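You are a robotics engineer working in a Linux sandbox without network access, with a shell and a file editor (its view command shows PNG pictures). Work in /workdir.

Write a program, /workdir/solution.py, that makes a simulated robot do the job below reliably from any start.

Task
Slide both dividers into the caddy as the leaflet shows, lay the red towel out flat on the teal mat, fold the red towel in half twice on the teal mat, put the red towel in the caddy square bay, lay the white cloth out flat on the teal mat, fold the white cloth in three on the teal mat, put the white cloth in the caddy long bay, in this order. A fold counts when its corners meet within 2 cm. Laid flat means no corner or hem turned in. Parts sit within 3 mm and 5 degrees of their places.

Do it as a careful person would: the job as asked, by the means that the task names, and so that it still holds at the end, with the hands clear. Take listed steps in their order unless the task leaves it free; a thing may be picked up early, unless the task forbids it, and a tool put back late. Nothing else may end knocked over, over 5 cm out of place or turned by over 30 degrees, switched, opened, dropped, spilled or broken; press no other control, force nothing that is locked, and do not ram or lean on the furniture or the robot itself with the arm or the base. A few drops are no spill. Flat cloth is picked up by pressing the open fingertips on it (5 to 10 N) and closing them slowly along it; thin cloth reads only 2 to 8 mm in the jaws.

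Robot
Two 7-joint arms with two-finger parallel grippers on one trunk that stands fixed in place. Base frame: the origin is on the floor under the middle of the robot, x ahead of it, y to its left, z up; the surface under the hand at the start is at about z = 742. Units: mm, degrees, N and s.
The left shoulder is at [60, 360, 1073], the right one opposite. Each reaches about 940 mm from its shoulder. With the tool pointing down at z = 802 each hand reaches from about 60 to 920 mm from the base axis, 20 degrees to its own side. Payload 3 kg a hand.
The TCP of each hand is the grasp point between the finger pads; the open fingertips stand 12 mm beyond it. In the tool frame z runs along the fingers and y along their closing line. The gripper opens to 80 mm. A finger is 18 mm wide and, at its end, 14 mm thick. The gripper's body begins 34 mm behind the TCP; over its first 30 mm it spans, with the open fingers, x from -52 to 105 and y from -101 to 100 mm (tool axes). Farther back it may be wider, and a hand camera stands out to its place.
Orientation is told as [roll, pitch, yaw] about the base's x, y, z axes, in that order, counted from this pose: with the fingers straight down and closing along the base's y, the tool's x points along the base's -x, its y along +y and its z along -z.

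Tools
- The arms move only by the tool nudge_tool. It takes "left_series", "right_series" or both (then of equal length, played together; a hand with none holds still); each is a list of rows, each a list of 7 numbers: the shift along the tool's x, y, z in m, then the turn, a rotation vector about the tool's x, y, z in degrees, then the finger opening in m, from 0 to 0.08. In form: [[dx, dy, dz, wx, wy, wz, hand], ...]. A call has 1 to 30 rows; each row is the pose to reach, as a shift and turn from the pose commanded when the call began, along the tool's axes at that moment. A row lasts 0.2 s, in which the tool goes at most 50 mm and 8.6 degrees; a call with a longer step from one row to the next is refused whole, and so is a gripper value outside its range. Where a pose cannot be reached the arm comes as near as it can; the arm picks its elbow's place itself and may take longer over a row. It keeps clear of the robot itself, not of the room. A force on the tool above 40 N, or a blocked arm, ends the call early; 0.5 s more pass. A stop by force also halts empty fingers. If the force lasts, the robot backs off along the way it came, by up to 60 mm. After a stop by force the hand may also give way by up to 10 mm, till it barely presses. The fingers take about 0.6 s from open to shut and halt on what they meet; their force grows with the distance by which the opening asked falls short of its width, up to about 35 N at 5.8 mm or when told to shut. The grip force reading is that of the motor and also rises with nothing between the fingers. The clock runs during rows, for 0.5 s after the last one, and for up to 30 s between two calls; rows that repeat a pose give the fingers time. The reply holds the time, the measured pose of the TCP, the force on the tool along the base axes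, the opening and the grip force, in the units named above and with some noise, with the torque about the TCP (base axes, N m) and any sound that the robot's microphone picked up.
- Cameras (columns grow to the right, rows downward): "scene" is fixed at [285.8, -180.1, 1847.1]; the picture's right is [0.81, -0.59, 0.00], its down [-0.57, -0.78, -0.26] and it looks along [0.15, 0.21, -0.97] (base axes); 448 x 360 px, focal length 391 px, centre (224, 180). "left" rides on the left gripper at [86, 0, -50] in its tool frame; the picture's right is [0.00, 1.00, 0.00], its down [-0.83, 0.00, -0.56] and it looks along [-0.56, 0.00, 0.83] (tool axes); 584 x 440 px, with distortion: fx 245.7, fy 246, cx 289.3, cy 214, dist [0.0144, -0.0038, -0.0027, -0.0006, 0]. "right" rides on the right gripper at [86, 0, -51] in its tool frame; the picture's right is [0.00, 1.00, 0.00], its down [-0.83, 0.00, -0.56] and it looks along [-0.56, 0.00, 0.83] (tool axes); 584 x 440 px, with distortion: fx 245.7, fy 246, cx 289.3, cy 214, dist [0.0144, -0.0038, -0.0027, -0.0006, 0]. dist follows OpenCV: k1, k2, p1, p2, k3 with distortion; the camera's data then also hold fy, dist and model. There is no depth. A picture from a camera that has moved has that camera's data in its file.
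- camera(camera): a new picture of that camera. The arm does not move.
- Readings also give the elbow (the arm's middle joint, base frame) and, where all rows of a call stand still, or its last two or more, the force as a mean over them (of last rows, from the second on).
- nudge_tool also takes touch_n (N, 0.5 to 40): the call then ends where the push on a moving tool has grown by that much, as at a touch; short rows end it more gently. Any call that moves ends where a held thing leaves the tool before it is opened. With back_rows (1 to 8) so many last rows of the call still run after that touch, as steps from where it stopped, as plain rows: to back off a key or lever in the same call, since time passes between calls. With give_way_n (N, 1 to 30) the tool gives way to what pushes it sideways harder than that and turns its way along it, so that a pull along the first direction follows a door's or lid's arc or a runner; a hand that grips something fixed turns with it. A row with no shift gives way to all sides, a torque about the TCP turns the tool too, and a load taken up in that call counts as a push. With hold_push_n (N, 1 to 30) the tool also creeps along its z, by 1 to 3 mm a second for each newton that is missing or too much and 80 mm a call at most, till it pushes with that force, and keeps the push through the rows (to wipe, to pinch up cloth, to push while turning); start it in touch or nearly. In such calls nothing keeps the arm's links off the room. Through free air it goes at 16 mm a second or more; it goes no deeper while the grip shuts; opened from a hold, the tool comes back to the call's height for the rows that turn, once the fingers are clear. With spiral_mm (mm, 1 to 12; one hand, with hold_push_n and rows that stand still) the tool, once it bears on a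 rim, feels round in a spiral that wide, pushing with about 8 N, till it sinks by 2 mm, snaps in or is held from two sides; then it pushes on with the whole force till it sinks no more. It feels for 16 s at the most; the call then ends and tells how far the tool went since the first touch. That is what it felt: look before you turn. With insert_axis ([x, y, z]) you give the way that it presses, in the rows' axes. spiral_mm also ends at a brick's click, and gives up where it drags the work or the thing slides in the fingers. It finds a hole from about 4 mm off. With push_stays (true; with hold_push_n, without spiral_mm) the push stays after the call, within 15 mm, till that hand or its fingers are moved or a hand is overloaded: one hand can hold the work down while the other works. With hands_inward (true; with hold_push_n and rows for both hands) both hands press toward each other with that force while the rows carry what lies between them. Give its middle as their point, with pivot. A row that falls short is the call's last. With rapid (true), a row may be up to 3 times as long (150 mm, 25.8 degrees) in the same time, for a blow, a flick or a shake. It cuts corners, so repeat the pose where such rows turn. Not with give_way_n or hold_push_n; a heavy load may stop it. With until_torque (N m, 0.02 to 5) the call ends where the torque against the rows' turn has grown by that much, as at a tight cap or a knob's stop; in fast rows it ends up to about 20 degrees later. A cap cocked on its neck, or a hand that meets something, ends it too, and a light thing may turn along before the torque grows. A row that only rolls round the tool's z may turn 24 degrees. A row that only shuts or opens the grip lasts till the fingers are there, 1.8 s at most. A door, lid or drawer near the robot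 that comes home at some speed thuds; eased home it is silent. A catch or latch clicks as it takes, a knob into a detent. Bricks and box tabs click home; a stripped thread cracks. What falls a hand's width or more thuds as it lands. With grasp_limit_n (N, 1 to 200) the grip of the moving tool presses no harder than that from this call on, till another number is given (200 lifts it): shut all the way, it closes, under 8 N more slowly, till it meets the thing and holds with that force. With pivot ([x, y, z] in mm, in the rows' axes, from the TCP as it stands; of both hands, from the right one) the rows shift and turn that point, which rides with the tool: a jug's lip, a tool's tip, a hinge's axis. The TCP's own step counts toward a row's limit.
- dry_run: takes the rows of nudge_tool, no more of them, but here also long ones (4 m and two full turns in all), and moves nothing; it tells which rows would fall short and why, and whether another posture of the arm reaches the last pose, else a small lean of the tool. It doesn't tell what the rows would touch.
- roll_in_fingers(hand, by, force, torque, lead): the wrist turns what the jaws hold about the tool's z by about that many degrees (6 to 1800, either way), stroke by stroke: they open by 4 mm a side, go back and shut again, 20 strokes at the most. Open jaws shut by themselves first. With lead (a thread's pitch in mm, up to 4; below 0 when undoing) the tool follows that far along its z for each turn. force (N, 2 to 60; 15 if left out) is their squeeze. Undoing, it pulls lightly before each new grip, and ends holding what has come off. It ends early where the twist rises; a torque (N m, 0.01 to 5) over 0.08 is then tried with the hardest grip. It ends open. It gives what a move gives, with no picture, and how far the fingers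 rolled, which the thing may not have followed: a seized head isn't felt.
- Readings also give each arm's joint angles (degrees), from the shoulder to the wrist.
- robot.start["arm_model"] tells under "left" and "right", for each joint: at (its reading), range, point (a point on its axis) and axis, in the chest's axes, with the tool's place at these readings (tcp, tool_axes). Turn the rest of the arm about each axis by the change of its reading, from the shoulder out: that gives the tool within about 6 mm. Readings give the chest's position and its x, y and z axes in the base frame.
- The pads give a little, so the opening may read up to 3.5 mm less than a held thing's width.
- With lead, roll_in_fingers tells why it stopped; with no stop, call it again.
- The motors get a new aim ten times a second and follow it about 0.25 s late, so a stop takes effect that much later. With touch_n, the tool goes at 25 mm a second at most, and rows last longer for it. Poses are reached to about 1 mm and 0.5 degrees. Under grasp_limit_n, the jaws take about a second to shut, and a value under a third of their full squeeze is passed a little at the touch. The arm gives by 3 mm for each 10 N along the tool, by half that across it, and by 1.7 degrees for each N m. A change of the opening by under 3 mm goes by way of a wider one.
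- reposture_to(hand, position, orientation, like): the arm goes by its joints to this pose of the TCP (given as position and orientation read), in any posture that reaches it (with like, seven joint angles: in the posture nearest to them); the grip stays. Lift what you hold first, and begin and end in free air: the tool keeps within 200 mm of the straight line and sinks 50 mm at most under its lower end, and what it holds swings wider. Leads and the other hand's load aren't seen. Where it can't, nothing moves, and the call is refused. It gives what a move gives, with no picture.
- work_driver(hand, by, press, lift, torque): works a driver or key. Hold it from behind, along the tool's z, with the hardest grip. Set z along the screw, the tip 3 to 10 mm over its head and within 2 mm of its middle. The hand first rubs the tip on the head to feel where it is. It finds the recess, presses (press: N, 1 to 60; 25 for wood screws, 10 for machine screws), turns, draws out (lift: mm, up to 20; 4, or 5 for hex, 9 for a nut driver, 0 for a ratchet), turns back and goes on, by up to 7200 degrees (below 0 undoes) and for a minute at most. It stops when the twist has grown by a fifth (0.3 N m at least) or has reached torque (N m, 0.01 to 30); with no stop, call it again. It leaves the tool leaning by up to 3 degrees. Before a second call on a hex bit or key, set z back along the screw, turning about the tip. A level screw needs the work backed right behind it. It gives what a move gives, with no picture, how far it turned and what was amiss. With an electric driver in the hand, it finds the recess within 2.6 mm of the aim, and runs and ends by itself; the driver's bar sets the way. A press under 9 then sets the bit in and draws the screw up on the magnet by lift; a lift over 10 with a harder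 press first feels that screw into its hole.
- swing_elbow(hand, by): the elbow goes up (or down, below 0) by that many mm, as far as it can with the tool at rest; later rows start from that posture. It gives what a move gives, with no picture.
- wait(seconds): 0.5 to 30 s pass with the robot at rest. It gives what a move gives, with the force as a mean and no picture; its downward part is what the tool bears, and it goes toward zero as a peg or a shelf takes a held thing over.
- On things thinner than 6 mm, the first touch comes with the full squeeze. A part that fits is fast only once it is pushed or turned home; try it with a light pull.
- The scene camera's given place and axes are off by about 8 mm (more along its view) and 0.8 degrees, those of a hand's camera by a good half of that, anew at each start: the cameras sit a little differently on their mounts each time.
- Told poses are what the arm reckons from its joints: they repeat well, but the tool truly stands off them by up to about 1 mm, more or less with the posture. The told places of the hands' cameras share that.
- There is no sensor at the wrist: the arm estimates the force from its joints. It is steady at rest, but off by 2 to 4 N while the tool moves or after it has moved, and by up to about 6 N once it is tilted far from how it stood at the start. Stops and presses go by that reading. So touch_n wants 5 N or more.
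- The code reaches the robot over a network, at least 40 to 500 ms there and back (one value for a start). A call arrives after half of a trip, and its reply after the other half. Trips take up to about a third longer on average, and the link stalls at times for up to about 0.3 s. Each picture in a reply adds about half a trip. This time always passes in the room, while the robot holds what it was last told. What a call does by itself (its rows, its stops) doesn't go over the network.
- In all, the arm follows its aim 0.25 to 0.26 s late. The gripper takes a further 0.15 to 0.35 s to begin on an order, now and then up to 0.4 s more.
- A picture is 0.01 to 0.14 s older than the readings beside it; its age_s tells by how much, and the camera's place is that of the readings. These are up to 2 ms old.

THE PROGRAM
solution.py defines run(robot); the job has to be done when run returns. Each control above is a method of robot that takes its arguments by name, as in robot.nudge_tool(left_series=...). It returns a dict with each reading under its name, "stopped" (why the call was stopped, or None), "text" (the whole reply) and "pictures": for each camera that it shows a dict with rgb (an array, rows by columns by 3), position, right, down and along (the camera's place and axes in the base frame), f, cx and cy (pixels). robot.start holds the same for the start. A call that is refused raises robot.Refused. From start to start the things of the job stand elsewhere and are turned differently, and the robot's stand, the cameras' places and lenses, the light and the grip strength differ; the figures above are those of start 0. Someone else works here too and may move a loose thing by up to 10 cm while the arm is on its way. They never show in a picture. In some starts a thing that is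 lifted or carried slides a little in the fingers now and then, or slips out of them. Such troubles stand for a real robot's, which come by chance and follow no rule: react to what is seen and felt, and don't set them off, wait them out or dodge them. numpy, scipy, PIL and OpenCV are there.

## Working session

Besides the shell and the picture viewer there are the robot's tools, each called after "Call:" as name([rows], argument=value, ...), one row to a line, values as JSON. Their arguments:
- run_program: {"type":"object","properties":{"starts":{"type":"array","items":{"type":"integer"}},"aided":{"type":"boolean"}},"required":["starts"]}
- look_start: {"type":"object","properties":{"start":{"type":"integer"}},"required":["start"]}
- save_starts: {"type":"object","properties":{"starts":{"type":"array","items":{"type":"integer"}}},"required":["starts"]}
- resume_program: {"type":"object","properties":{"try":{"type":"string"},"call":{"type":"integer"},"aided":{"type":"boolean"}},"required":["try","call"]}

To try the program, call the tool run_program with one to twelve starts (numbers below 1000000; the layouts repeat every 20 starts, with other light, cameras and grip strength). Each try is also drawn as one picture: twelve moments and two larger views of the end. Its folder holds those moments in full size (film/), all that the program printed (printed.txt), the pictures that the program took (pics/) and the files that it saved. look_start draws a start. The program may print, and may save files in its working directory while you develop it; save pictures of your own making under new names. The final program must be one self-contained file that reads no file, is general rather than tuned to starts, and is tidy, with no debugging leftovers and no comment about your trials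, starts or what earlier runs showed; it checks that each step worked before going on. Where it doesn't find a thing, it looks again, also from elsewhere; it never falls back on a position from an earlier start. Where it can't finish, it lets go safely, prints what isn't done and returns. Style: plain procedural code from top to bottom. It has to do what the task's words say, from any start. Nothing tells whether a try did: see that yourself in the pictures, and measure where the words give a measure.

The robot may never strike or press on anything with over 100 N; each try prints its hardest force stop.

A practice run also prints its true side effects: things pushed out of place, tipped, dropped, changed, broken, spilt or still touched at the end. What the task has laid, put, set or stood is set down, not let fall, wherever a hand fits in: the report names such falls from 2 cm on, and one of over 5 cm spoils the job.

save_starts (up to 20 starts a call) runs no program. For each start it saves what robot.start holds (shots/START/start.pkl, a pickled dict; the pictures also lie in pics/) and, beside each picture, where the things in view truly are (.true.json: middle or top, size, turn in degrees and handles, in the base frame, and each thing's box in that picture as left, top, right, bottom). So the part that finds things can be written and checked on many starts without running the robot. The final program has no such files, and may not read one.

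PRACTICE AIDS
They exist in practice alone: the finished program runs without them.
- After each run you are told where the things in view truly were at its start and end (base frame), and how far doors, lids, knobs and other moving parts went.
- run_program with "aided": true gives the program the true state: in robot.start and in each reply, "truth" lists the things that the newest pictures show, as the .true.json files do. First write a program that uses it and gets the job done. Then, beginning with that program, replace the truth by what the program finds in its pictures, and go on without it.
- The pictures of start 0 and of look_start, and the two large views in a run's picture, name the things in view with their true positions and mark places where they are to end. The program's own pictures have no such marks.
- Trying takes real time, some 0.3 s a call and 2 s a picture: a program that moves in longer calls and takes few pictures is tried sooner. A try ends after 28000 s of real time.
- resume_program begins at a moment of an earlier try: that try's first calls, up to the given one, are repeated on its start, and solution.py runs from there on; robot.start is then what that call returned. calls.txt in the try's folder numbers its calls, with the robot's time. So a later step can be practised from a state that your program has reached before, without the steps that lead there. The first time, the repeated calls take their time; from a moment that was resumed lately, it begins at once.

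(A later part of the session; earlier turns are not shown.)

```bash
cd /workdir/dev; cat p60_cloth.py
```

```text
# ---------------------------------------------------------------- handling cloth
# A grip is a dict of the tool's axes and of where the TCP stands with the fingers open (start) and shut (end).
TUNE = dict(push=9, rounds=7, bite=(34, 28, 46, 32), hover=(2, 3.0, 4.0, 6.0), extra=0, most=7.0, roll=(2.4, 2.9, 2.0, 3.0), prefer=0, drop=40,
            hshare=0.45, hturn=-4, zover=-8, stowh=24, zshare=0.345, shots=0, good=0.92, wide=44.0, wide2=44.0, margin=0, leans=(0, -13), rims=(5.0, 3.0), fall=1,
            mode="one", slide=12, steady=0, tip=0, sink=2.7, send=4)
SLANT = 45.0                       # the doubled towel lies at this angle, so that the hands can stand side by side for both folds


def over_mat(xy, height):
    """The place for the TCP that has the fingertips this high over the mat's level."""
    return at(xy, STATE["mat"]["z"] + TIP + height)


def from_mat(xy):
    """How far ahead of the mat's middle and how far left of it a point is."""
    return (xy - on_mat(0, 0)) @ np.column_stack([towards(mat_heading()), across(towards(mat_heading()))])


def work_place():
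    """The middle of a cloth that is laid out: a little to the left, which keeps the right hand off the caddy."""
    return on_mat(-18, 16)


def easy_yaw(hand, closing):
    """The yaw, easiest on the wrist, that has the fingers close along this direction."""
    return wrapped(heading(closing) + 90, -45 * SIDE[hand], 180)


def upright(hand, yaw, gap=CLOTH_SIDE):
    """Tool axes for work on the mat: the camera lifted a little, or the right hand leaning away where the left one is close."""
    leans = (-5, 0, 0, 8) if hand == "left" else (-16, -13, -13, 7)
    return turned(yaw, np.interp(gap, (96, 106, 135, 200), leans))


def leaning(pose, way, angle):
    """The tool axes with the hand leant over towards this direction."""
    return Rotation.from_rotvec(angle * at(across(way), 0), degrees=True).as_matrix() @ pose


def on_cloth(border, points):
    return all(cv2.pointPolygonTest(border.astype(np.float32), tuple(point), False) > 0 for point in points)


def surface_grip(border, tip, closing, wide=44.0):
    """A pinch of the top layer, as near to a tip of the outline as both open fingertips stand on the cloth; or None."""
    feet = np.array([a * (wide / 2 + 13) * closing + b * 10 * across(closing) for a in (-1, 1) for b in (-1, 1)])
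    shifts = np.array(list(itertools.product(np.arange(-66, 67, 3.0), repeat=2)))
    for shift in shifts[np.argsort(np.linalg.norm(shifts, axis=1))]:
        if on_cloth(border, tip + shift + feet):
            return {"start": tip + shift, "end": tip + shift, "wide": wide, "bite": 32.0}
    return None


def edge_grip(border, point, inward, yaw, layers=1, breadth=8.0):
    """A pinch of all layers at the edge near a point: one fingertip holds the cloth down, the other sweeps the edge up to it."""
    bite, lead = TUNE["bite"][layers - 1], 13.0
    offsets = (border - point) @ np.column_stack([inward, across(inward)])
    lanes = [offsets[(np.abs(offsets[:, 1] - lane) < 1.5) & (np.abs(offsets[:, 0]) < 40), 0] for lane in (-breadth, 0, breadth)]
    if not all(len(lane) for lane in lanes):
        return None
    edge = [lane.min() for lane in lanes]
    pad = point + (np.median(edge) + bite) * inward
    wide = min(bite + lead + np.median(edge) - min(edge), 78.0)
    if not on_cloth(border, [pad + a * inward + b * across(inward) for a in (0, 12) for b in (-breadth, breadth)]):
        return None
    start = pad - wide / 2 * inward
    return {"start": start, "end": pad + 2 * inward, "wide": wide, "bite": bite, "pad": pad,
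            "pose": leaning(turned(yaw), inward, -TUNE["roll"][layers - 1])}


def scoop_grip(edge, inward, pose, bite, hover, lead=12.0):
    """A pinch of all layers: one fingertip hovers just over the cloth while the other scrapes along the mat and sweeps the edge up to it."""
    rows = []
    for share in np.linspace(0, 1, int((lead + bite + TUNE["extra"]) / 3.5) + 1):
        outer, inner = share * (lead + bite) - lead, bite + TUNE["extra"] * (1 - share)
        lean = min(math.degrees(math.asin(hover / (inner - outer + 14))), TUNE["most"])
        rows.append((edge + (inner + outer) / 2 * inward, leaning(pose, inward, -lean), inner - outer))
    return {"start": rows[0][0], "end": rows[-1][0], "wide": rows[0][2], "bite": bite, "pose": rows[0][1], "rows": rows, "pad": 0}


def corner_grip(hand, border, tip, inward, turn, layers=1):
    """An edge pinch as near to a corner as there is room for the fingertips and, if it can be, for the hand; or None."""
    sideways = -SIDE[hand] * across(towards(turn))
    grips = [grip for inset in range(16, 40, 2)
             if (grip := edge_grip(border, tip + inset * sideways, inward, turn - 90 * SIDE[hand], layers))]
    return max(grips, key=lambda grip: in_reach(hand, grip), default=None)


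def edge_point(border, through, outward, breadth=4.0):
    """Where a line through a point leaves the outline, in this direction."""
    offsets = (border - through) @ np.column_stack([outward, across(outward)])
    lane = offsets[np.abs(offsets[:, 1]) < breadth, 0]
    if not len(lane):
        raise Trouble("the cloth has an odd shape")
    return through + lane.max() * outward


def hover_over(grips):
    """Bring the open hands over their grips from outside, leant away from a near shoulder so that no elbow swings aside."""
    hovers = {}
    for hand, grip in grips.items():
        between = grip["start"] - (grips[other(hand)]["start"] if len(grips) == 2 else position(other(hand))[:2])
        spot = grip["start"] + unit(between) * max(210 - np.linalg.norm(between), 0) / 2
        lean = np.interp(stretch_to(hand, spot), (350, 450), (22, 0))
        hovers[hand] = [(over_mat(xy, height), leaning(grip["pose"], unit(spot - SHOULDER[hand]), share * lean), grip["wide"])
                        for xy, height, share in ((spot, 150, 1.0), (spot, 90, 0.9), (grip["start"], 36, 0.2))]
    lift_clear(grips)
    for hand, points in hovers.items():
        swing(hand, *points[0][:2])
    go({hand: points[:2] for hand, points in hovers.items()})
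    go({hand: points[2] for hand, points in hovers.items()}, step=25.0, rest=1)


def press_through(rows, push):
    """Keep the fingertips pressed on the cloth through these rows of (point, axes, opening), going on after a stop."""
    for _ in range(5):
        why = play({hand: [(at(xy, position(hand)[2]), pose, grip) for xy, pose, grip in each[:1] * 5 + each]
                    for hand, each in rows.items()}, hold_push_n=push)
        if not why:
            return
        show("JOLT", list(rows))  #D
        row = re.search(r"row (\d+)", why)
        done = max(int(row.group(1)) - 7, 0) if row else 0
        rows = {hand: each[min(done, len(each) - 1):] for hand, each in rows.items()}
        push = max(push - 1.0, 6.0)


def press_steady(rows, thick):
    """Press the fingertips on the cloth by aiming them a little under it, and go through these rows of (point, axes, opening)."""
    for _ in range(5):
        paths = {}
        for hand, each in rows.items():
            pose = each[0][1]
            low = STATE["mat"]["z"] + thick[hand] - TUNE["sink"] - TIP * pose[2, 2] + 7 * abs(pose[2, 0])
            heights = [*np.linspace(position(hand)[2], low, 6)[1:]] + [low] * (len(each) + 1)
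            paths[hand] = [(at(xy, z), pose, grip) for (xy, pose, grip), z in zip(each[:1] * 6 + each, heights)]
        why = play(paths)
        if not why:
            return
        show("JOLT", list(rows))  #D
        row = re.search(r"row (\d+)", why)
        done = max(int(row.group(1)) - 8, 0) if row else 0
        rows = {hand: each[min(done, len(each) - 1):] for hand, each in rows.items()}


def pinch(grips, tries=3):
    """Press the open fingertips on the cloth, close them slowly along it, and raise it a little; an empty hand tries again."""
    hover_over(grips)
    empty = grips
    for _ in range(tries):
        move({hand: (over_mat(grip["start"], 7), grip["pose"]) for hand, grip in empty.items()}, step=5.0, touch_n=12)
        shares = [*np.linspace(0, 1, int(max(grip["wide"] for grip in empty.values()) / 4) + 1), 1, 1]
        rows = {hand: grip["rows"] + grip["rows"][-1:] * 2 if "rows" in grip else [(grip["start"] + share * (grip["end"] - grip["start"]), grip["pose"], (1 - share) * grip["wide"])
                              for share in shares] for hand, grip in empty.items()}
        if TUNE["steady"]:
            press_steady(rows, {hand: grip.get("thick", 1.0) for hand, grip in empty.items()})
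        else:
            press_through(rows, TUNE["push"])
        set_grip({hand: 0.0 for hand in empty})
        show("pinched", list(empty))  #D
        if TUNE["shots"]: [shot(h, "t_%04d_%s0" % (STATE["reading"]["time"], h[0])) for h in empty]; tshow(STATE["cloth"], "hang")  #D
        move({hand: (position(hand) + 10 * UP, None, 0.0) for hand in empty}, step=4.0, rest=2)
        log("raised", *[opening(hand) for hand in empty], "edge" if all("pad" in g for g in grips.values()) else "face")  #D
        empty = {hand: grip for hand, grip in empty.items() if not holding(hand)}
        if not empty:
            return
        move({hand: (over_mat(grip["start"], 24), None, grip["wide"]) for hand, grip in empty.items()}, step=10.0, rest=3)
    release(grips)
    raise Trouble("the fingers did not catch the cloth")


def carry(goals, step=24.0, rest=0):
    """Move with cloth in the fingers."""
    why = move(goals, step, rest)
    if not all(holding(hand) for hand in goals):
        raise Trouble("the cloth slipped out of the fingers")
    if why:
        raise Trouble(why)


def release(hands, wide=28.0):
    """Open the fingers and draw them back out of the cloth."""
    set_grip({hand: wide for hand in hands})
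    move({hand: (position(hand) - 75 * axes(hand)[:, 2],) for hand in hands}, step=16.0)


def drop_edge(hands, way, wide=56.0):
    """Let a trailed edge fall forward: the leading finger opens away from it while the other stays."""
    play({hand: [(position(hand) + at(share * wide / 2 * way, 0), axes(hand), wide) for share in (0, 0.1, 0.3, 0.55, 0.8, 0.95)]
          for hand in hands})


def side_by_side(middle, gap, height, turn):
    """Waypoints for both hands, this far apart about a point, with their cameras outward."""
    return {hand: (over_mat(middle + SIDE[hand] * gap / 2 * across(towards(turn)), height), upright(hand, turn - 90 * SIDE[hand], gap))
            for hand in HANDS}


def together(*steps):
    return {hand: [step[hand] for step in steps] for hand in HANDS}


def hands_gap():
    return np.linalg.norm(position("left") - position("right"))


def drag(hand, grip, end, height):
    """Pinch the cloth and trail it straight to a point."""
    park(other(hand))
    pinch({hand: grip})
    way = unit(end - grip["end"])
    carry({hand: [(over_mat(grip["end"] + 12 * way, height),), (over_mat(end - 12 * way, height),), (over_mat(end, 10),)]}, rest=1)
    release([hand], 44.0)


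def pinch_pair(grips):
    """Make two edge pinches side by side; where they lie close, the left hand goes first and leans away."""
    between = grips["left"]["end"] - grips["right"]["end"]
    if np.linalg.norm(between) > 165:
        pinch(grips)
        return
    first = "left"
    park(other(first))
    pinch({first: grips[first]})
    pose = turned(yaw_and_lean(first, grips[first]["pose"])[0], -18)
    carry({first: (at(grips[first]["end"] + 2 * SIDE[first] * unit(between), STATE["mat"]["z"] + 12) - TIP * pose[:, 2], pose)}, step=8.0)
    pinch({other(first): grips[other(first)]})


def shake():
    """Shake out the hanging cloth."""
    play({hand: [(position(hand) + rise * UP, axes(hand), 0.0) for rise in (60, -10, 90, -10, 90, -10, 0, 0)] for hand in HANDS}, rapid=True)


def lay_out(hem):
    """Lift the cloth by the two corners of a hem, draw the hem straight, and trail the cloth onto the mat."""
    turn, grips = hem["turn"], hem["grips"]
    (pinch_pair if hem["by edge"] else pinch)(grips)
    way = -towards(mat_heading()) * np.sign(hem["inward"] @ towards(turn))
    end = work_place() + (CLOTH_SIDE / 2 - grips["left"]["bite"] + 4) * way + 14 * towards(mat_heading())
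    if not hem["by edge"]:
        end = end + 35 * across(towards(mat_heading()))
    start, gap = end - 228 * way, hands_gap()
    held = (position("left") + position("right"))[:2] / 2
    lifted, wider = held + 55 * hem["inward"], max(gap, 150.0)
    centred = on_mat(from_mat(lifted)[0], from_mat(start)[1])
    carry(together(side_by_side(held + 35 * hem["inward"], gap, 55, turn), side_by_side(lifted, gap, 130, turn)), step=30.0)
    for middle, height, share in (((lifted + centred) / 2, 200, 0.4), (centred, 240, 0.8), ((centred + start) / 2, 260, 1.0), (start, 260, 1.0)):
        raise_elbow("left", 45)
        carry(side_by_side(middle, wider, height, turn + (mat_heading() - turn) * share), step=30.0)
    raise_elbow("left")
    move(side_by_side(start, CLOTH_SIDE - 18, 260, mat_heading()), step=4.0, touch_n=6)
    gap = hands_gap() - 7
    log("gap", gap)  #D
    carry(side_by_side(start, gap, 260, mat_heading()))
    shake()
    low = TUNE["drop"] if hem["by edge"] else 6
    steps = [(-226, 232), (-25, max(low, 44)), (6, max(low, 24)), (2, low)]
    carry(together(*[side_by_side(end + ahead * way, gap, height, mat_heading()) for ahead, height in steps]), step=22.0, rest=1)
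    if hem["by edge"]:
        drop_edge(HANDS, way)
    else:
        set_grip({hand: 10.0 for hand in HANDS}, 2)
        press_through({hand: [(position(hand)[:2] + 24 * share * way, axes(hand), 10 + 44 * share) for share in [*np.linspace(0, 1, 9), 1, 1]]
                       for hand in HANDS}, 5.0)
    release(HANDS, 56.0)
    return way


def draw_smooth(cloth, way):
    """Press on the two corners on this side and slide the cloth a little that way, which unrolls a hem tucked under at the other."""
    corners, (ahead, left) = square_corners(cloth), cloth_axes(cloth)
    grips = {hand: dict(face_grip(corners[np.sign(way @ ahead), SIDE[hand]] - 36 * way - 30 * SIDE[hand] * left,
                                  upright(hand, heading(ahead) - 90 * SIDE[hand])), wide=6.0) for hand in HANDS}
    hover_over(grips)
    move({hand: (over_mat(grip["start"], 7), grip["pose"]) for hand, grip in grips.items()}, step=5.0, touch_n=12)
    press_through({hand: [(grip["start"] + share * (32 * way + 2 * SIDE[hand] * left), grip["pose"], 6.0) for share in np.linspace(0, 1, 9)]
                   for hand, grip in grips.items()}, 6.0)
    lift_clear(HANDS)
    return cloth["middle"] + 28 * way


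def in_reach(hand, grip):
    """Whether the hand can make this grip, with its body clear of the dividers and of what stands behind the mat."""
    dividers = [plate_point(plate, along, 0, DIVIDER_HEIGHT / 2) for plate in map(seated_plate, DIVIDER_LENGTH)
                for along in np.linspace(-plate["length"] / 2, plate["length"] / 2, 25)]
    x, y, z = ((dividers - over_mat(grip["start"], 0)) @ grip["pose"]).T
< truncated lines 290-346 >
...nds"]["right"]["tip"] + 60 * hem["inward"]
            grip = surface_grip(cloth["border"], spot, hem["inward"])
            for hand in sorted(HANDS, key=lambda each: stretch_to(each, spot)):
                if grip and in_reach(hand, dict(grip, pose=turned(easy_yaw(hand, hem["inward"])))):
                    log("FETCH", grip["end"], shift, hand)  #D
                    drag(hand, dict(grip, pose=turned(easy_yaw(hand, hem["inward"]))), grip["end"] + shift, 12)
                    return cloth["middle"] + shift
    return trail_corner(cloth)


def trail_corner(cloth):
    """Trail the cloth across the mat by its best corner on the far right."""
    corner = max(corners_of(cloth), key=lambda corner: corner["tip"] @ towards(mat_heading() - 50) - 15 * corner["flaw"])
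    log("DRAW", corner["tip"], corner["flaw"])  #D
    closing = across(corner["inward"])
    grip = surface_grip(cloth["border"], corner["tip"], closing)
    hand = "left" if grip["end"][1] > 60 else "right"
    drag(hand, dict(grip, pose=upright(hand, easy_yaw(hand, closing))), on_mat(55, -115), 25)
    return on_mat(0, 0)


def cloth_axes(cloth, slant=0.0):
    """The directions of a squarely laid cloth's edges that point away from the robot and to its left."""
    ahead = towards(wrapped(cloth["angle"], mat_heading() + slant, 90))
    return ahead, across(ahead)


def square_corners(cloth, slant=0.0):
    """The corners of a squarely laid cloth, by (far or near, left or right) as 1 or -1."""
    ahead, left = cloth_axes(cloth, slant)
    return {(a, b): cloth["border"][np.argmax(cloth["border"] @ (a * ahead + b * left))] for a in (1, -1) for b in (1, -1)}


def lies_flat(cloth, slack):
    corners = square_corners(cloth)
    sides = [np.linalg.norm(corners[a, b] - corners[b, -a]) for a, b in corners]
    log("sides", np.array(sides), cloth["area"])  #D
    return min(sides) > CLOTH_SIDE - 30 and cloth["gap"] < 23 and cloth["area"] > (TUNE["good"] - 0.02 * slack) * CLOTH_SIDE ** 2


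def flatten(colour, near):
    trailed, laid, slack = np.array([TUNE["prefer"], 0.0]), False, 0
    for done in range(TUNE["rounds"]):
        cloth = see_cloth(colour, near)
        near = cloth["middle"]
        dcloth(colour, cloth)  #D
        if lies_flat(cloth, slack) and np.linalg.norm(near - work_place()) < 35:
            return cloth
        hem = best_hem(cloth, trailed)
        beyond = [hand for hand in HANDS if hem and not in_reach(hand, hem["grips"][hand])]
        try:
            if laid and cloth["area"] > 0.8 * CLOTH_SIDE ** 2 and cloth["gap"] < 35:
                log("SMOOTH")  #D
                laid, slack = False, slack + 1
                near = draw_smooth(cloth, -unit(trailed))
            elif not hem:
                near = trail_corner(cloth)
            elif beyond:
                trailed = 2 * hem["inward"]
                near = haul(cloth, hem)
            else:
                log("LAY", hem["grips"]["left"]["end"], hem["grips"]["right"]["end"], hem["turn"], hem["doubt"], hem["by edge"])  #D
                trailed, laid = 1.5 * lay_out(hem), hem["by edge"]
                near = work_place()
        except Trouble as trouble:
            print(f"{CLOTH_NAME[colour]}: {trouble}")
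            log("TROUBLE", trouble); show()  #D
            let_go()
    cloth = see_cloth(colour, near); dcloth(colour, cloth)  #D
    if cloth["area"] > 0.84 * CLOTH_SIDE ** 2: return cloth  #D
    raise Trouble(f"the {CLOTH_NAME[colour]} does not lie flat")


def crease_spot(cloth, side, way, share):
    """A point just inside the edge on this side, so far along it in this direction, and the end of that edge."""
    through = cloth["middle"] + (CLOTH_SIDE / 2 - 35) * side
    first, last = (edge_point(cloth["border"], through, each) for each in (-way, way))
    spot = edge_point(cloth["border"], first + share * (last - first), side) - 17 * side
    return spot, spot + (1 - share) * (last - first)


def face_grip(spot, pose, wide=44.0):
    return {"start": spot, "end": spot, "wide": wide, "pose": pose}


def as_held(middle, height, turn, stance):
    """Waypoints that keep the hands as they stood to each other, about a new middle and turned to a new heading."""
    spin = Rotation.from_euler("z", turn, degrees=True).as_matrix()
    return {hand: (over_mat(middle, height) + spin @ offset, spin @ pose) for hand, (offset, pose) in stance.items()}


def hang_and_trail(grips, turn, new_turn, length):
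    """Pinch a crease at both ends, lift it until the halves hang from it, and trail them onto the mat."""
    pinch(grips, 1)
    middle, spin = (position("left") + position("right")) / 2, Rotation.from_euler("z", -turn, degrees=True).as_matrix()
    stance = {hand: (spin @ at(position(hand) - middle, 0) + [0, SIDE[hand], 0], spin @ axes(hand)) for hand in HANDS}
    way, middle = towards(new_turn), middle[:2]
    end = work_place() + (length / 2 - 6) * way
    carry(together(as_held(middle, 80, turn, stance), as_held(middle - 30 * towards(turn), 140, turn, stance),
                   as_held(end - 150 * way, 140, new_turn, stance)), step=18.0, rest=1)
    if TUNE["shots"]: [shot(h, "t_%04d_%s2" % (STATE["reading"]["time"], h[0])) for h in HANDS]; tshow(STATE["cloth"], "hang")  #D
    carry(together(*[as_held(end - back * way, height, new_turn, stance) for back, height in ((145, 130), (20, 16), (0, 7))]), step=18.0, rest=1)
    release(HANDS)
    return work_place()


def fold_in_half(cloth):
    """Double the cloth so that a narrow margin of the lower half still shows, and lay it slantwise."""
    ahead, left = cloth_axes(cloth)
    share = 0.5 - TUNE["margin"] / 2 / CLOTH_SIDE
    grips = {hand: face_grip(crease_spot(cloth, SIDE[hand] * left, ahead, share)[0], upright(hand, heading(ahead) - 90 * SIDE[hand]), TUNE["wide"])
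             for hand in HANDS}
    return hang_and_trail(grips, heading(ahead), mat_heading() + SLANT - 90, CLOTH_SIDE / 2)


def crease_middle(cloth, side, ahead, wide):
    """Where two open fingertips come on the long edge on this side, halfway along the doubled cloth."""
    ends = [edge_point(cloth["border"], cloth["middle"] + (cloth["width"] / 2 - 30) * side, way) for way in (-ahead, ahead)]
    return [edge_point(cloth["border"], np.mean(ends, axis=0) + (wide / 2 + 5) * way, side, 2.0) for way in (-ahead, ahead)]


def edge_face_grip(hand, cloth, lean, rim):
    ahead, left = cloth_axes(cloth, SLANT)
    side, wide = SIDE[hand] * left, TUNE["wide2"]
    feet = crease_middle(cloth, side, ahead, wide)
    pose = turned(heading(feet[1] - feet[0] if hand == "left" else ahead) - 90 * SIDE[hand], lean)
    if hand == "left" and lean >= 0:
        return dict(face_grip(np.mean(feet, axis=0) + (9 - rim) * side - TIP * pose[:2, 2], pose, wide), thick=1.0)
    return dict(face_grip(np.mean(feet, axis=0) - rim * side - (TIP * pose[:, 2] + 9 * pose[:, 0])[:2], pose, wide), thick=1.0 if hand == "left" else 2.2)


def bare_margin(cloth):
    """Slide the upper layer back a little, so that a margin of the lower one shows."""
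    _, left = cloth_axes(cloth, SLANT)
    grip = edge_face_grip("right", cloth, 0, 30)
    park("left")
    hover_over({"right": grip})
    move({"right": (over_mat(grip["start"], 7), grip["pose"])}, step=5.0, touch_n=12)
    press_through({"right": [(grip["start"] - share * TUNE["slide"] * left, grip["pose"], grip["wide"]) for share in (0, 0.2, 0.4, 0.6, 0.8, 1, 1, 1)]}, 5.0)
    lift_clear(["right"])
    return cloth["middle"]


def fold_again(cloth):
    """Double the cloth again; the left fingertips bear only on the lower layer's margin."""
    ahead, left = cloth_axes(cloth, SLANT)
    if TUNE["mode"] == "two":
        cloth = see_cloth("red", bare_margin(cloth))
        dcloth("red", cloth, "F1")  #D
        grips = {hand: edge_face_grip(hand, cloth, lean, rim) for hand, lean, rim in zip(HANDS, TUNE["leans"], TUNE["rims"])}
        log("GRIPS", grips["left"]["end"], grips["right"]["end"], np.linalg.norm(grips["left"]["end"] - grips["right"]["end"]))  #D
        return hang_and_trail(grips, heading(ahead), mat_heading(), CLOTH_SIDE / 2)
    grip = edge_face_grip("right", cloth, TUNE["leans"][1], TUNE["rims"][1])
    park("left")
    pinch({"right": grip}, 1)
    way = towards(mat_heading())
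    pose, end = turned(mat_heading() + 90, TUNE["tip"]), work_place() + 70 * way - 40 * across(way)
    carry({"right": [(over_mat(grip["end"] + 10 * left, 70),), (over_mat(grip["end"] + 45 * left, 150), turned(heading(ahead) + 90, TUNE["tip"])),
                     (over_mat(end - 175 * way, 195), pose)]}, step=18.0, rest=2)
    shot("right", "t_%04d_r2" % STATE["reading"]["time"]); tshow(STATE["cloth"], "hang"); show("at", ["right"])  #D
    carry({"right": [(over_mat(end - 90 * way, 95),), (over_mat(end - 20 * way, 18), turned(mat_heading() + 90)), (over_mat(end, 7),)]}, step=18.0, rest=1)
    release(["right"])
    return work_place()


def far_edge_grips(cloth, layers):
    """Edge pinches for both far corners of a folded cloth."""
    corners, (ahead, _) = square_corners(cloth), cloth_axes(cloth)
    grips = {hand: corner_grip(hand, cloth["border"], corners[1, SIDE[hand]], -ahead, heading(ahead), layers) for hand in HANDS}
    if not all(grips.values()) or np.linalg.norm(grips["left"]["end"] - grips["right"]["end"]) < 170:
        raise Trouble("the folded cloth has an odd shape")
    return grips


def fold_in_three(cloth):
    """Pinch a crease a third of the way in from the far hem and draw it over to the near hem."""
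    ahead, left = cloth_axes(cloth)
    spots = {hand: crease_spot(cloth, SIDE[hand] * left, -ahead, TUNE["zshare"]) for hand in HANDS}
    pinch({hand: face_grip(spots[hand][0], upright(hand, heading(ahead) - 90 * SIDE[hand]), TUNE["wide"]) for hand in HANDS}, 1)
    carry({hand: [(over_mat(spots[hand][1] + (TUNE["wide"] / 2 - 2 - TUNE["zover"] + back) * ahead, height),)
                  for back, height in ((130, 30), (75, 42), (25, 24), (0, 8))] for hand in HANDS}, step=16.0, rest=1)
    release(HANDS)
    return cloth["middle"] - CLOTH_SIDE / 3 * ahead


def lift_folded(cloth, layers):
    """Take the folded cloth by both ends of its far crease and lift it clear; returns the hands' gap and how long it hangs."""
    ahead, _ = cloth_axes(cloth)
    grips = far_edge_grips(cloth, layers)
    pinch_pair(grips)
    held, gap = (grips["left"]["end"] + grips["right"]["end"]) / 2, hands_gap()
    hanging = np.linalg.norm(edge_point(cloth["border"], held, -ahead) - held)
    carry(together(side_by_side(held - 0.25 * hanging * ahead, gap, 0.6 * hanging, heading(ahead)),
                   side_by_side(held - 0.6 * hanging * ahead, gap, hanging + CADDY_HEIGHT + 35, heading(ahead))), step=16.0)
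    [shot(h, "t_%04d_%s1" % (STATE["reading"]["time"], h[0])) for h in HANDS]; tshow("red towel" if layers == 4 else "white cloth", "hang")  #D
    return gap, hanging


def stow_square(cloth):
    """Take the folded towel by the middle of its last crease and trail it over the rim into the square bay."""
    ahead, _ = cloth_axes(cloth)
    turn = wrapped(STATE["caddy"]["angle"], 0, 90)
    way, bay, low = towards(turn), bay_middle("red"), TUNE["stowh"]
    grip = scoop_grip(edge_point(cloth["border"], cloth["middle"], ahead), -ahead, turned(heading(ahead) - 90), TUNE["bite"][3], TUNE["hover"][3])
    park("right")
    pinch({"left": grip})
    hanging = np.linalg.norm(edge_point(cloth["border"], grip["end"], -ahead) - grip["end"])
    end = (hanging - grip["bite"]) / 2 - 2
    carry({"left": [(over_mat(grip["end"] - 0.25 * hanging * ahead, 0.6 * hanging), turned(heading(ahead) - 90)),
                    (over_mat(grip["end"] - 0.6 * hanging * ahead, hanging + 75),),
                    (over_mat(bay - 112 * way, hanging + 75), turned(turn - 90))]}, step=16.0, rest=2)
    shot("left", "t_%04d_l1" % STATE["reading"]["time"]); tshow("red towel", "hang")  #D
    steps = [(-112, hanging + 30), (-72, hanging + 14), (-50, hanging - 8), (end - 8, low + 10), (end, low)]
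    carry({"left": [(over_mat(bay + along * way, height),) for along, height in steps]}, step=12.0, rest=1)
    if TUNE["fall"]:
        drop_edge(["left"], way, 36.0)
    else:
        set_grip({"left": 30.0}, 2)
    move({"left": (position("left") + 90 * UP,)}, step=16.0)


def leant_apart(middle, gap, height, turn, share):
    """Waypoints for the hands one behind the other, the left wrist leaning to the left and the right one to the right."""
    poses = {hand: leaning(turned(turn - 90 * SIDE[hand]), towards(turn), share * lean) for hand, lean in (("left", 14), ("right", -12))}
    return {hand: (at(middle + SIDE[hand] * gap / 2 * across(towards(turn)), STATE["mat"]["z"] + height) - TIP * pose[:, 2], pose)
            for hand, pose in poses.items()}


def stow_strip(cloth):
    """Take the folded cloth by both ends and set it into the long bay, with the right elbow out of the left arm's way."""
    gap, hanging = lift_folded(cloth, 3)
    turn = wrapped(STATE["caddy"]["angle"], 0, 180) + 90
    left, bay, high, low = towards(turn), bay_middle("white"), hanging + CADDY_HEIGHT + 40, TUNE["stowh"]
    halfway = leant_apart(STATE["caddy"]["middle"] + 65 * left - 20 * towards(turn - 90), gap, high, turn - 55, 0.4)
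    carry(halfway, step=18.0)
    STATE["reading"] = STATE["robot"].swing_elbow(hand="right", by=-60)
    nearly = leant_apart(bay + 50 * left, gap, high, turn - 30, 0.6)
    carry(together(nearly, leant_apart(bay, gap, high, turn - 10, 0.8), leant_apart(bay - 28 * left, gap, high, turn, 1.0)), step=18.0, rest=2)
    end = bay + ((hanging - TUNE["bite"][2]) / 2 + TUNE["send"]) * left
    carry(together(leant_apart(bay - 28 * left, gap, hanging + 12, turn, 1.0), leant_apart(end + 6 * left, gap, low + 8, turn, 0.8),
                   leant_apart(end, gap, low + 2, turn, 0.8)), step=10.0, rest=1)
    show("stow"); log("hanging", hanging); [shot(h, "t_%04d_%s2" % (STATE["reading"]["time"], h[0])) for h in HANDS]  #D
    drop_edge(HANDS, left, 44.0)
    move({hand: (position(hand) + 80 * UP,) for hand in HANDS}, step=16.0)
    move({"left": [nearly["left"], halfway["left"]]})


def bay_middle(colour):
    inner = CADDY_SIZE / 2 - CADDY_WALL
    if colour == "red":
        return in_caddy(STATE["caddy"], (SHORT_SLOT - 2 - inner) / 2, (LONG_SLOT + 2 + inner) / 2)
    return in_caddy(STATE["caddy"], 0, (LONG_SLOT - 2 - inner) / 2)


def do_red():
    STATE["cloth"] = "red towel"  #D
    cloth = flatten("red", np.array([450.0, 310.0]))
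    cloth = see_cloth("red", fold_in_half(cloth))
    dcloth("red", cloth, "F1")  #D
    TUNE["shots"] = 1  #D
    cloth = see_cloth("red", fold_again(cloth))
    dcloth("red", cloth, "F2")  #D
    if TUNE["mode"] == "one": return  #D
    stow_square(cloth)


def do_white():
    STATE["cloth"] = "white cloth"  #D
    cloth = flatten("white", np.array([620.0, 300.0]))
    cloth = see_cloth("white", fold_in_three(cloth))
    dcloth("white", cloth, "F1")  #D
    TUNE["shots"] = 1  #D
    stow_strip(cloth)
```

```bash
cd /workdir/dev; sed -n 286,350p p60_cloth.py; cat p50_cloth_seeing.py dbg.py e29.py
```

```text
    """Whether the hand can make this grip, with its body clear of the dividers and of what stands behind the mat."""
    dividers = [plate_point(plate, along, 0, DIVIDER_HEIGHT / 2) for plate in map(seated_plate, DIVIDER_LENGTH)
                for along in np.linspace(-plate["length"] / 2, plate["length"] / 2, 25)]
    x, y, z = ((dividers - over_mat(grip["start"], 0)) @ grip["pose"]).T
    touching = (z < -31) & (x > -54) & (x < 108) & (np.abs(y) < np.where(x < 36, 104, 45))
    ahead, left = from_mat(grip["start"])
    behind = max(from_mat((over_mat(grip["start"], 0) + grip["pose"] @ [x, y, 0])[:2])[0] for x in (-40, 40) for y in (-100, 100))
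    return (stretch_to(hand, grip["start"]) < REACH - 10 and not touching.any() and ahead > -175
            and behind < (236 if left < 290 else 280))


def grips_for(border, ends, inward, turn):
    """Grips for the two corners of a hem: at the edge where both hands have room to stand upright, else on the cloth's face."""
    yaws = {hand: turn - 90 * SIDE[hand] for hand in HANDS}
    grips = {hand: corner_grip(hand, border, ends[hand]["tip"], inward, turn) for hand in HANDS}
    if all(grips.values()) and np.linalg.norm(grips["left"]["end"] - grips["right"]["end"]) > 118:
        return grips, True
    grips = {hand: surface_grip(border, ends[hand]["tip"], inward) for hand in HANDS}
    gap = np.linalg.norm(grips["left"]["end"] - grips["right"]["end"]) if all(grips.values()) else 0.0
    if gap < 100:
        return None, False
    return {hand: dict(grips[hand], pose=upright(hand, yaws[hand], gap)) for hand in HANDS}, False


def best_hem(cloth, trailed):
    """The two corners most likely to be the ends of one hem that both hands can take, with a mark for how doubtful that is.

    trailed is the direction in which the cloth was last drawn; the hem that came last then is the likeliest to be clean.
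    """
    border, hems = cloth["border"], []
    for first, second in itertools.permutations(corners_of(cloth), 2):
        chord = second["tip"] - first["tip"]
        length, inward = np.linalg.norm(chord), across(unit(chord))
        turn = wrapped(heading(chord) - 90, 10, 180)
        if not 0.48 * CLOTH_SIDE < length < 1.06 * CLOTH_SIDE or not -48 < turn < 68:
            continue
        between = np.roll(border, -first["index"], axis=0)[:(second["index"] - first["index"]) % len(border)]
        bulge = (between - first["tip"]) @ inward
        doubt = (first["flaw"] + second["flaw"] + abs(length - CLOTH_SIDE + 10) / 30 + max(-bulge.min() - 4, 0) / 10
                 + max(bulge.max() - 12, 0) / 20 + abs(turn) / 60 - inward @ trailed)
        if doubt > 16:
            continue
        ends = dict(zip(HANDS, sorted((first, second), key=lambda corner: -corner["tip"] @ across(towards(turn)))))
        grips, by_edge = grips_for(border, ends, inward, turn)
        if grips:
            doubt += sum(max(np.linalg.norm(grips[hand]["end"] - ends[hand]["tip"]) - 42, 0) for hand in HANDS) / 15
            doubt += 2.5 * (cloth["area"] > 0.7 * CLOTH_SIDE ** 2 and inward @ towards(mat_heading()) > 0)
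            hems.append({"grips": grips, "by edge": by_edge, "ends": ends, "turn": turn, "inward": inward, "doubt": doubt})
    return min(hems, key=lambda hem: hem["doubt"], default=None)


def haul(cloth, hem):
    """Slide the whole cloth, with this hem trailing, to where both hands reach its corners; returns its new middle."""
    shifts = [(length + 2 * abs(angle), length, towards(heading(hem["inward"]) + angle + TUNE["hturn"]))
              for length in range(0, 260, 10) for angle in range(-180, 180, 10)]
    for _, length, way in sorted(shifts, key=lambda shift: shift[0]):
        shift = (length + 40) * way
        places = from_mat(cloth["border"] + shift)
        if (places[:, 0].min() > -165 and places[:, 1].min() > -150 and places[:, 1].max() < 358
                and all(in_reach(hand, dict(grip, start=grip["start"] + length * way)) for hand, grip in hem["grips"].items())):
            spot = TUNE["hshare"] * hem["ends"]["left"]["tip"] + (1 - TUNE["hshare"]) * hem["ends"]["right"]["tip"] + 60 * hem["inward"]
            grip = surface_grip(cloth["border"], spot, hem["inward"])
            for hand in sorted(HANDS, key=lambda each: stretch_to(each, spot)):
                if grip and in_reach(hand, dict(grip, pose=turned(easy_yaw(hand, hem["inward"])))):
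                    log("FETCH", grip["end"], shift, hand)  #D


# ---------------------------------------------------------------- seeing cloth

def white_mask(chart):
    """What is pale and colourless on the bench, leaving out the caddy and whatever stands behind the mat."""
    grey = colour_mask(chart["rgb"], "grey")
    parts = blobs(ndimage.binary_opening(~grey & chart["seen"] & (chart["rgb"].sum(axis=-1) > 90), iterations=3), 3000)
    if not parts:
        return np.zeros_like(grey)
    coloured, bench = np.any(parts, axis=0), np.zeros(grey.shape, np.uint8)
    cv2.fillConvexPoly(bench, cv2.convexHull(np.argwhere(coloured)[:, ::-1].astype(np.int32)), 1)
    size = CADDY_SIZE + 6
    for box in (box_corners(STATE["caddy"]["middle"], STATE["caddy"]["angle"], size, size, 0),
                box_corners(on_mat(MAT_SIZE[0] / 2 + 208, 0), mat_heading(), 400, MAT_SIZE[1], 0)):
        cv2.fillConvexPoly(bench, np.int32((box[:, :2] - chart["origin"]) / chart["grain"])[:, ::-1], 0)
    return grey & (bench > 0) & (chart["rgb"][..., 1] > 0.7 * np.median(chart["rgb"][coloured, 1]))


def spot_cloth(views, colour):
    """The cloth's outline and shading, and whether all of it shows; glare, which moves from view to view, drops out."""
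    middle = np.mean([view["place"] for view in views], axis=0)
    charts = [plan(view, STATE["mat"]["z"] + 2, middle, 380) for view in views]
    chart, seen = charts[0], np.all([chart["seen"] for chart in charts], axis=0)
    masks = [colour_mask(chart["rgb"], "red") if colour == "red" else white_mask(chart) for chart in charts]
    mask = ndimage.binary_opening(np.all(masks, axis=0) & seen, iterations=2)
    hidden = ~ndimage.binary_erosion(seen, iterations=3)
    shade = np.log(cv2.GaussianBlur(chart["rgb"].sum(axis=2), (0, 0), 1.0) + 20)
    found = []
    for part in blobs(mask, 6000)[:4]:
        part = cv2.morphologyEx(part.astype(np.uint8), cv2.MORPH_CLOSE, cv2.getStructuringElement(cv2.MORPH_ELLIPSE, (17, 17))) > 0
        border = resampled(outline(chart, part))
        inner = ndimage.binary_erosion(ndimage.binary_fill_holes(part), iterations=5)
        if box_round(border)[2] < 1.55 * CLOTH_SIDE and box_round(border)[3] > 45:
            found.append(dict(box_of(border), border=border, whole=not (part & hidden).any(),
                              points=chart["origin"] + np.argwhere(inner), shades=shade[inner]))
    return max(found, key=lambda cloth: cloth["whole"], default=None)


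def see_cloth(colour, near):
    """Look down on the cloth, which is thought to lie near this point."""
    for _ in range(4):
        hand = "left" if near[1] > -170 else "right"
        park(other(hand))
        asides = (80, -80) if colour == "white" and np.abs(from_mat(near)).max() > 70 else (0,)
        found = spot_cloth([look_down(hand, np.minimum(near + [0, aside], [620, 440]), 380) for aside in asides], colour)
        cloth = found or search(lambda view: spot_cloth([view], colour), CLOTH_NAME[colour])
        if found and cloth["whole"] and np.linalg.norm(cloth["middle"] - near) < 110:
            return cloth
        near = cloth["middle"]
    raise Trouble(f"the {CLOTH_NAME[colour]} is not seen whole")


def box_of(border):
    """The least rectangle round an outline, and how far its worst corner is from the outline."""
    middle, angle, length, width = box_round(border)
    gaps = [np.linalg.norm(border - corner[:2], axis=1).min() for corner in box_corners(middle, angle, length, width, 0)]
    return {"middle": middle, "angle": angle, "length": length, "width": width, "gap": max(gaps),
            "area": cv2.contourArea(border.astype(np.float32))}


def unevenness(cloth, point, radius):
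    """How much the cloth's shading varies round a point: about 0 where it lies smooth, 1 or more at a fold."""
    shades = cloth["shades"][np.linalg.norm(cloth["points"] - point, axis=1) < radius]
    return math.log((shades.std() + 0.004) / 0.016) if len(shades) > 20 else 2.0


def resampled(border, spacing=1.0):
    """A closed line, smoothed and with evenly spaced points."""
    border = ndimage.gaussian_filter1d(border.astype(float), 1.2, axis=0, mode="wrap")
    loop = np.vstack([border, border[:1]])
    run = np.concatenate([[0.0], np.cumsum(np.linalg.norm(np.diff(loop, axis=0), axis=1))])
    marks = np.arange(0, run[-1], spacing)
    return np.column_stack([np.interp(marks, run, loop[:, k]) for k in (0, 1)])


def corners_of(cloth):
    """The tips of an outline, in order round it, each with the two edges that leave it and a mark for how like a true corner it is."""
    border, count = cloth["border"], len(cloth["border"])
    ahead, behind = np.roll(border, -14, axis=0) - border, border - np.roll(border, 14, axis=0)
    bend = np.degrees(np.arctan2(behind[:, 0] * ahead[:, 1] - behind[:, 1] * ahead[:, 0], np.sum(ahead * behind, axis=1)))
    corners = []
    for k in np.flatnonzero((bend > 42) & (bend == ndimage.maximum_filter1d(bend, 25, mode="wrap"))):
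        edges, waviness = [], 0.0
        for way in (1, -1):
            points = border[(k + way * np.arange(4, 30)) % count]
            direction = np.linalg.svd(points - points.mean(axis=0), full_matrices=False)[2][0]
            direction *= np.sign(direction @ (points[-1] - points[0]))
            edges.append((points.mean(axis=0), direction))
            waviness += np.std((points - points.mean(axis=0)) @ across(direction))
        angle = (heading(edges[1][1]) - heading(edges[0][1])) % 360
        tip, bluntness = border[k], 10.0
        if 30 < angle < 140:
            meeting = edges[0][0] + edges[0][1] * np.linalg.solve(np.column_stack([edges[0][1], -edges[1][1]]), edges[1][0] - edges[0][0])[0]
            bluntness = np.linalg.norm(meeting - tip)
            tip = meeting if bluntness < 4 else tip
        flaw = abs(angle - 88) / 18 + waviness / 2 + max(bluntness - 2, 0) / 6 + 1.4 * unevenness(cloth, tip, 22)
        corners.append({"tip": tip, "index": k, "angle": angle, "inward": towards(heading(edges[0][1]) + angle / 2), "flaw": flaw})
    return corners


# ---- debugging helpers (not part of the final program)
import pickle, time, json
_T0 = time.time()
_STARTS = [[440.7, 390.9, 1061.3, 482.9, -54.1, 1009.8], [567.7, 380.4, 1040.0, 558.8, -120.7, 1001.8], [484.6, 297.8, 989.7, 409.2, -33.4, 1062.1], [543.4, 417.4, 992.3, 481.3, -61.7, 1011.0], [444.5, 288.9, 980.6, 482.6, -48.0, 1041.8], [448.1, 360.9, 1049.0, 538.0, -112.3, 989.2], [492.8, 434.7, 1067.6, 621.3, -107.8, 1082.1], [507.5, 372.0, 1026.2, 482.2, -53.0, 1015.3], [522.2, 314.7, 1016.4, 407.7, -43.5, 1079.7], [492.3, 339.7, 1021.4, 600.6, -125.3, 1082.4], [548.1, 420.9, 1014.2, 406.9, -55.6, 1047.4], [482.6, 345.3, 1042.8, 408.4, -41.6, 1068.1], [538.2, 365.0, 1080.3, 478.6, -78.6, 1016.0], [399.6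, 351.4, 1047.3, 577.4, -138.1, 985.7], [511.2, 396.5, 981.2, 581.6, -145.9, 1032.3], [469.8, 300.3, 1062.8, 667.0, -125.9, 1005.1], [430.6, 339.7, 1015.6, 409.0, -33.8, 1086.0], [574.8, 385.6, 1053.0, 409.4, -35.6, 1048.1], [544.4, 383.7, 1066.9, 615.1, -102.4, 1083.8], [452.5, 311.0, 1042.3, 614.8, -114.5, 1047.4]]
def variant(robot):
    p = np.array(robot.start["left_position"] + robot.start["right_position"])
    return int(np.argmin([np.linalg.norm(p - q) for q in _STARTS]))
def log(*a):
    with open("log.txt", "a") as f:
        print("[%.0f|%.0f]" % (STATE["reading"]["time"], time.time() - _T0), *[np.round(x, 1).tolist() if isinstance(x, (np.ndarray, float, np.floating)) else x for x in a], file=f)
def show(tag="", hands=HANDS):
    r = STATE["reading"]
    log(tag, *[f"{h[0]}: {r[h+'_position']} {r[h+'_orientation']} F{r[h+'_wrist_force']} w{r[h+'_grip_width']} g{r[h+'_grasp_force']}" for h in hands], r["stopped"] or "")
def tfind(name, r=None):
    for t in (r or STATE["reading"]).get("truth") or []:
        if t["name"] == name: return t
def tshow(name, tag=""):
    t = tfind(name)
    if t and "own_corners" in t: log(tag, name, [[int(v) for v in c] for c in t["own_corners"]], "open", 100*t["lies_open"], "top", t["top_z"])
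    elif t: log(tag, name, t.get("centre"), t.get("yaw"), t.get("tilt"))
    return t
def shot(cam, name):
    r = STATE["robot"].camera(camera=cam)
    q = dict(r["pictures"][cam]); q["truth"] = r.get("truth"); q["cam"] = cam
    q["read"] = {k: v for k, v in STATE["reading"].items() if k not in ("pictures", "truth", "arm_model")}
    pickle.dump(q, open(name + ".pkl", "wb"))
    if r.get("truth"): STATE["reading"]["truth"] = r["truth"]
    return q
def dbegin(robot):
    STATE.update(robot=robot, reading=robot.start, grip={h: (0.0 if robot.start[h + "_grasp_force"] > 10 else robot.start[h + "_grip_width"]) for h in HANDS})
    STATE.update(balance={h: np.ones(3, np.float32) for h in HANDS}, mount={h: np.zeros(6) for h in HANDS}, mat={"z": SURFACE})
_N = [0]
def look(hand):
    _N[0] += 1
    r = STATE["robot"].camera(camera=hand)
    q = dict(r["pictures"][hand]); q["truth"] = r.get("truth"); q["cam"] = hand
    q["read"] = {k: v for k, v in STATE["reading"].items() if k not in ("pictures", "truth", "arm_model")}
    q["state"] = {k: v for k, v in STATE.items() if k not in ("robot", "reading")}
    import sys
    q["caller"] = [sys._getframe(k).f_code.co_name for k in (1, 2)]
    pickle.dump(q, open("v%03d.pkl" % _N[0], "wb"))
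    if r.get("truth"): STATE["reading"]["truth"] = r["truth"]
    log("look", _N[0], hand, *q["caller"])
    return view_of(q, hand)
def watch_arm():
    j = np.radians(STATE["reading"]["left_joint angles"]); m = 316 * np.sin(-j[1]) * np.sin(j[0])
    if m > 105: log("WALL", int(m), position("left").astype(int).tolist(), np.degrees(j).astype(int).tolist())
def dcloth(colour, b, tag=""):
    log("CLOTH", _N[0], tag, b["middle"], b["angle"], "LxW", b["length"], b["width"], "gap", b["gap"], "area%", 100 * b["area"] / CLOTH_SIDE ** 2)
    tshow(CLOTH_NAME[colour])
def quick(robot):
    """Stand-in for the survey: one calibration of the left camera."""
    STATE["mat"] = {"middle": np.array([525.0, 40.0]), "angle": 0.0, "length": 340.0, "width": 320.0, "z": 742.0}
    STATE["caddy"] = {"middle": np.array([510.0, -295.0]), "angle": 0.0}
    park("right"); calibrate("left")
def quickstate():
    STATE["mat"] = {"middle": np.array([525.0, 40.0]), "angle": 0.0, "length": 340.0, "width": 320.0, "z": 742.0}
    STATE["caddy"] = {"middle": np.array([510.0, -295.0]), "angle": 0.0}
def quick_dividers():
    """Open loop, for cloth experiments only."""
    park("right")
    for kind, y in (("long", 472.5), ("short", 417.0)):
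        plate = standing_plate(kind, (510.0, y), 0.0, 794.0); goal = seated_plate(kind)
        held = take_divider("left", plate, goal)
        hover, pose = hand_for(held, goal, 70)
        go({"left": [(at(position("left"), hover[2]),), (hover, pose)]}, step=40.0)
        settle("left", *hand_for(held, goal, 42))
        move({"left": hand_for(held, goal, -2)}, step=5.0, touch_n=9); show("put " + kind, ["left"])
        set_grip({"left": 20.0}); go({"left": (position("left") + 90 * UP,)})
def quick_red_away():
    grip = {"start": np.array([449.0, 309.0]), "end": np.array([449.0, 309.0]), "wide": 70.0, "pose": turned(-45)}
    pinch({"left": grip})
    move({"left": [(np.array([449.0, 309.0, 1000.0]),), (np.array([450.0, -225.0, 1000.0]), turned(-45)), (np.array([450.0, -225.0, 830.0]),)]})
    set_grip({"left": 60.0}); move({"left": (np.array([450.0, -225.0, 980.0]),)})
def run(robot):
    dbegin(robot); v=variant(robot)
    k=[0,2,3,5,6,9,10,11,4,12,14,16].index(v)
    quickstate()
    if k<8:
        col='red'
        var=[dict(mode='one',leans=(0,0),rims=(5,0),tip=0,steady=0),dict(mode='one',leans=(0,0),rims=(5,4),tip=-25,steady=1),
             dict(mode='one',leans=(0,0),rims=(5,0),tip=25,steady=1),dict(mode='one',leans=(0,0),rims=(5,10),tip=0,steady=1),
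             dict(mode='two',leans=(0,-13),rims=(5,3),slide=10,steady=1),dict(mode='two',leans=(0,-13),rims=(5,3),slide=14,steady=0),
             dict(mode='two',leans=(-8,-8),rims=(5,3),slide=14,steady=1),dict(mode='two',leans=(3,-14),rims=(4,6),slide=12,steady=1)][k]
        TUNE.update(prefer=1.0,rounds=5,good=0.925)
    else:
        col='white'
        var=dict(zover=[-8,-3][k%2],steady=(k//2)%2,bite=(34,28,[44,48][k%2],30))
        TUNE.update(prefer=0.0,rounds=4,good=0.925)
        try: quick_dividers()
        except Trouble as t: log('DIV',t); set_grip({'left':40.0})
        quick_red_away()
    park('right'); feel_mat('left'); calibrate('left')
    TUNE.update(var); log('VAR',col,var)
    try:
        (do_red if col=='red' else do_white)()
        if TUNE['mode']=='two' or col=='white':
            park('left'); look_down('right',bay_middle(col),300); log('CLOTH',_N[0],'END',bay_middle(col)); tshow(CLOTH_NAME[col])
    except Trouble as t:
        print('FAILED',t); log('FAILED',t); show()
```

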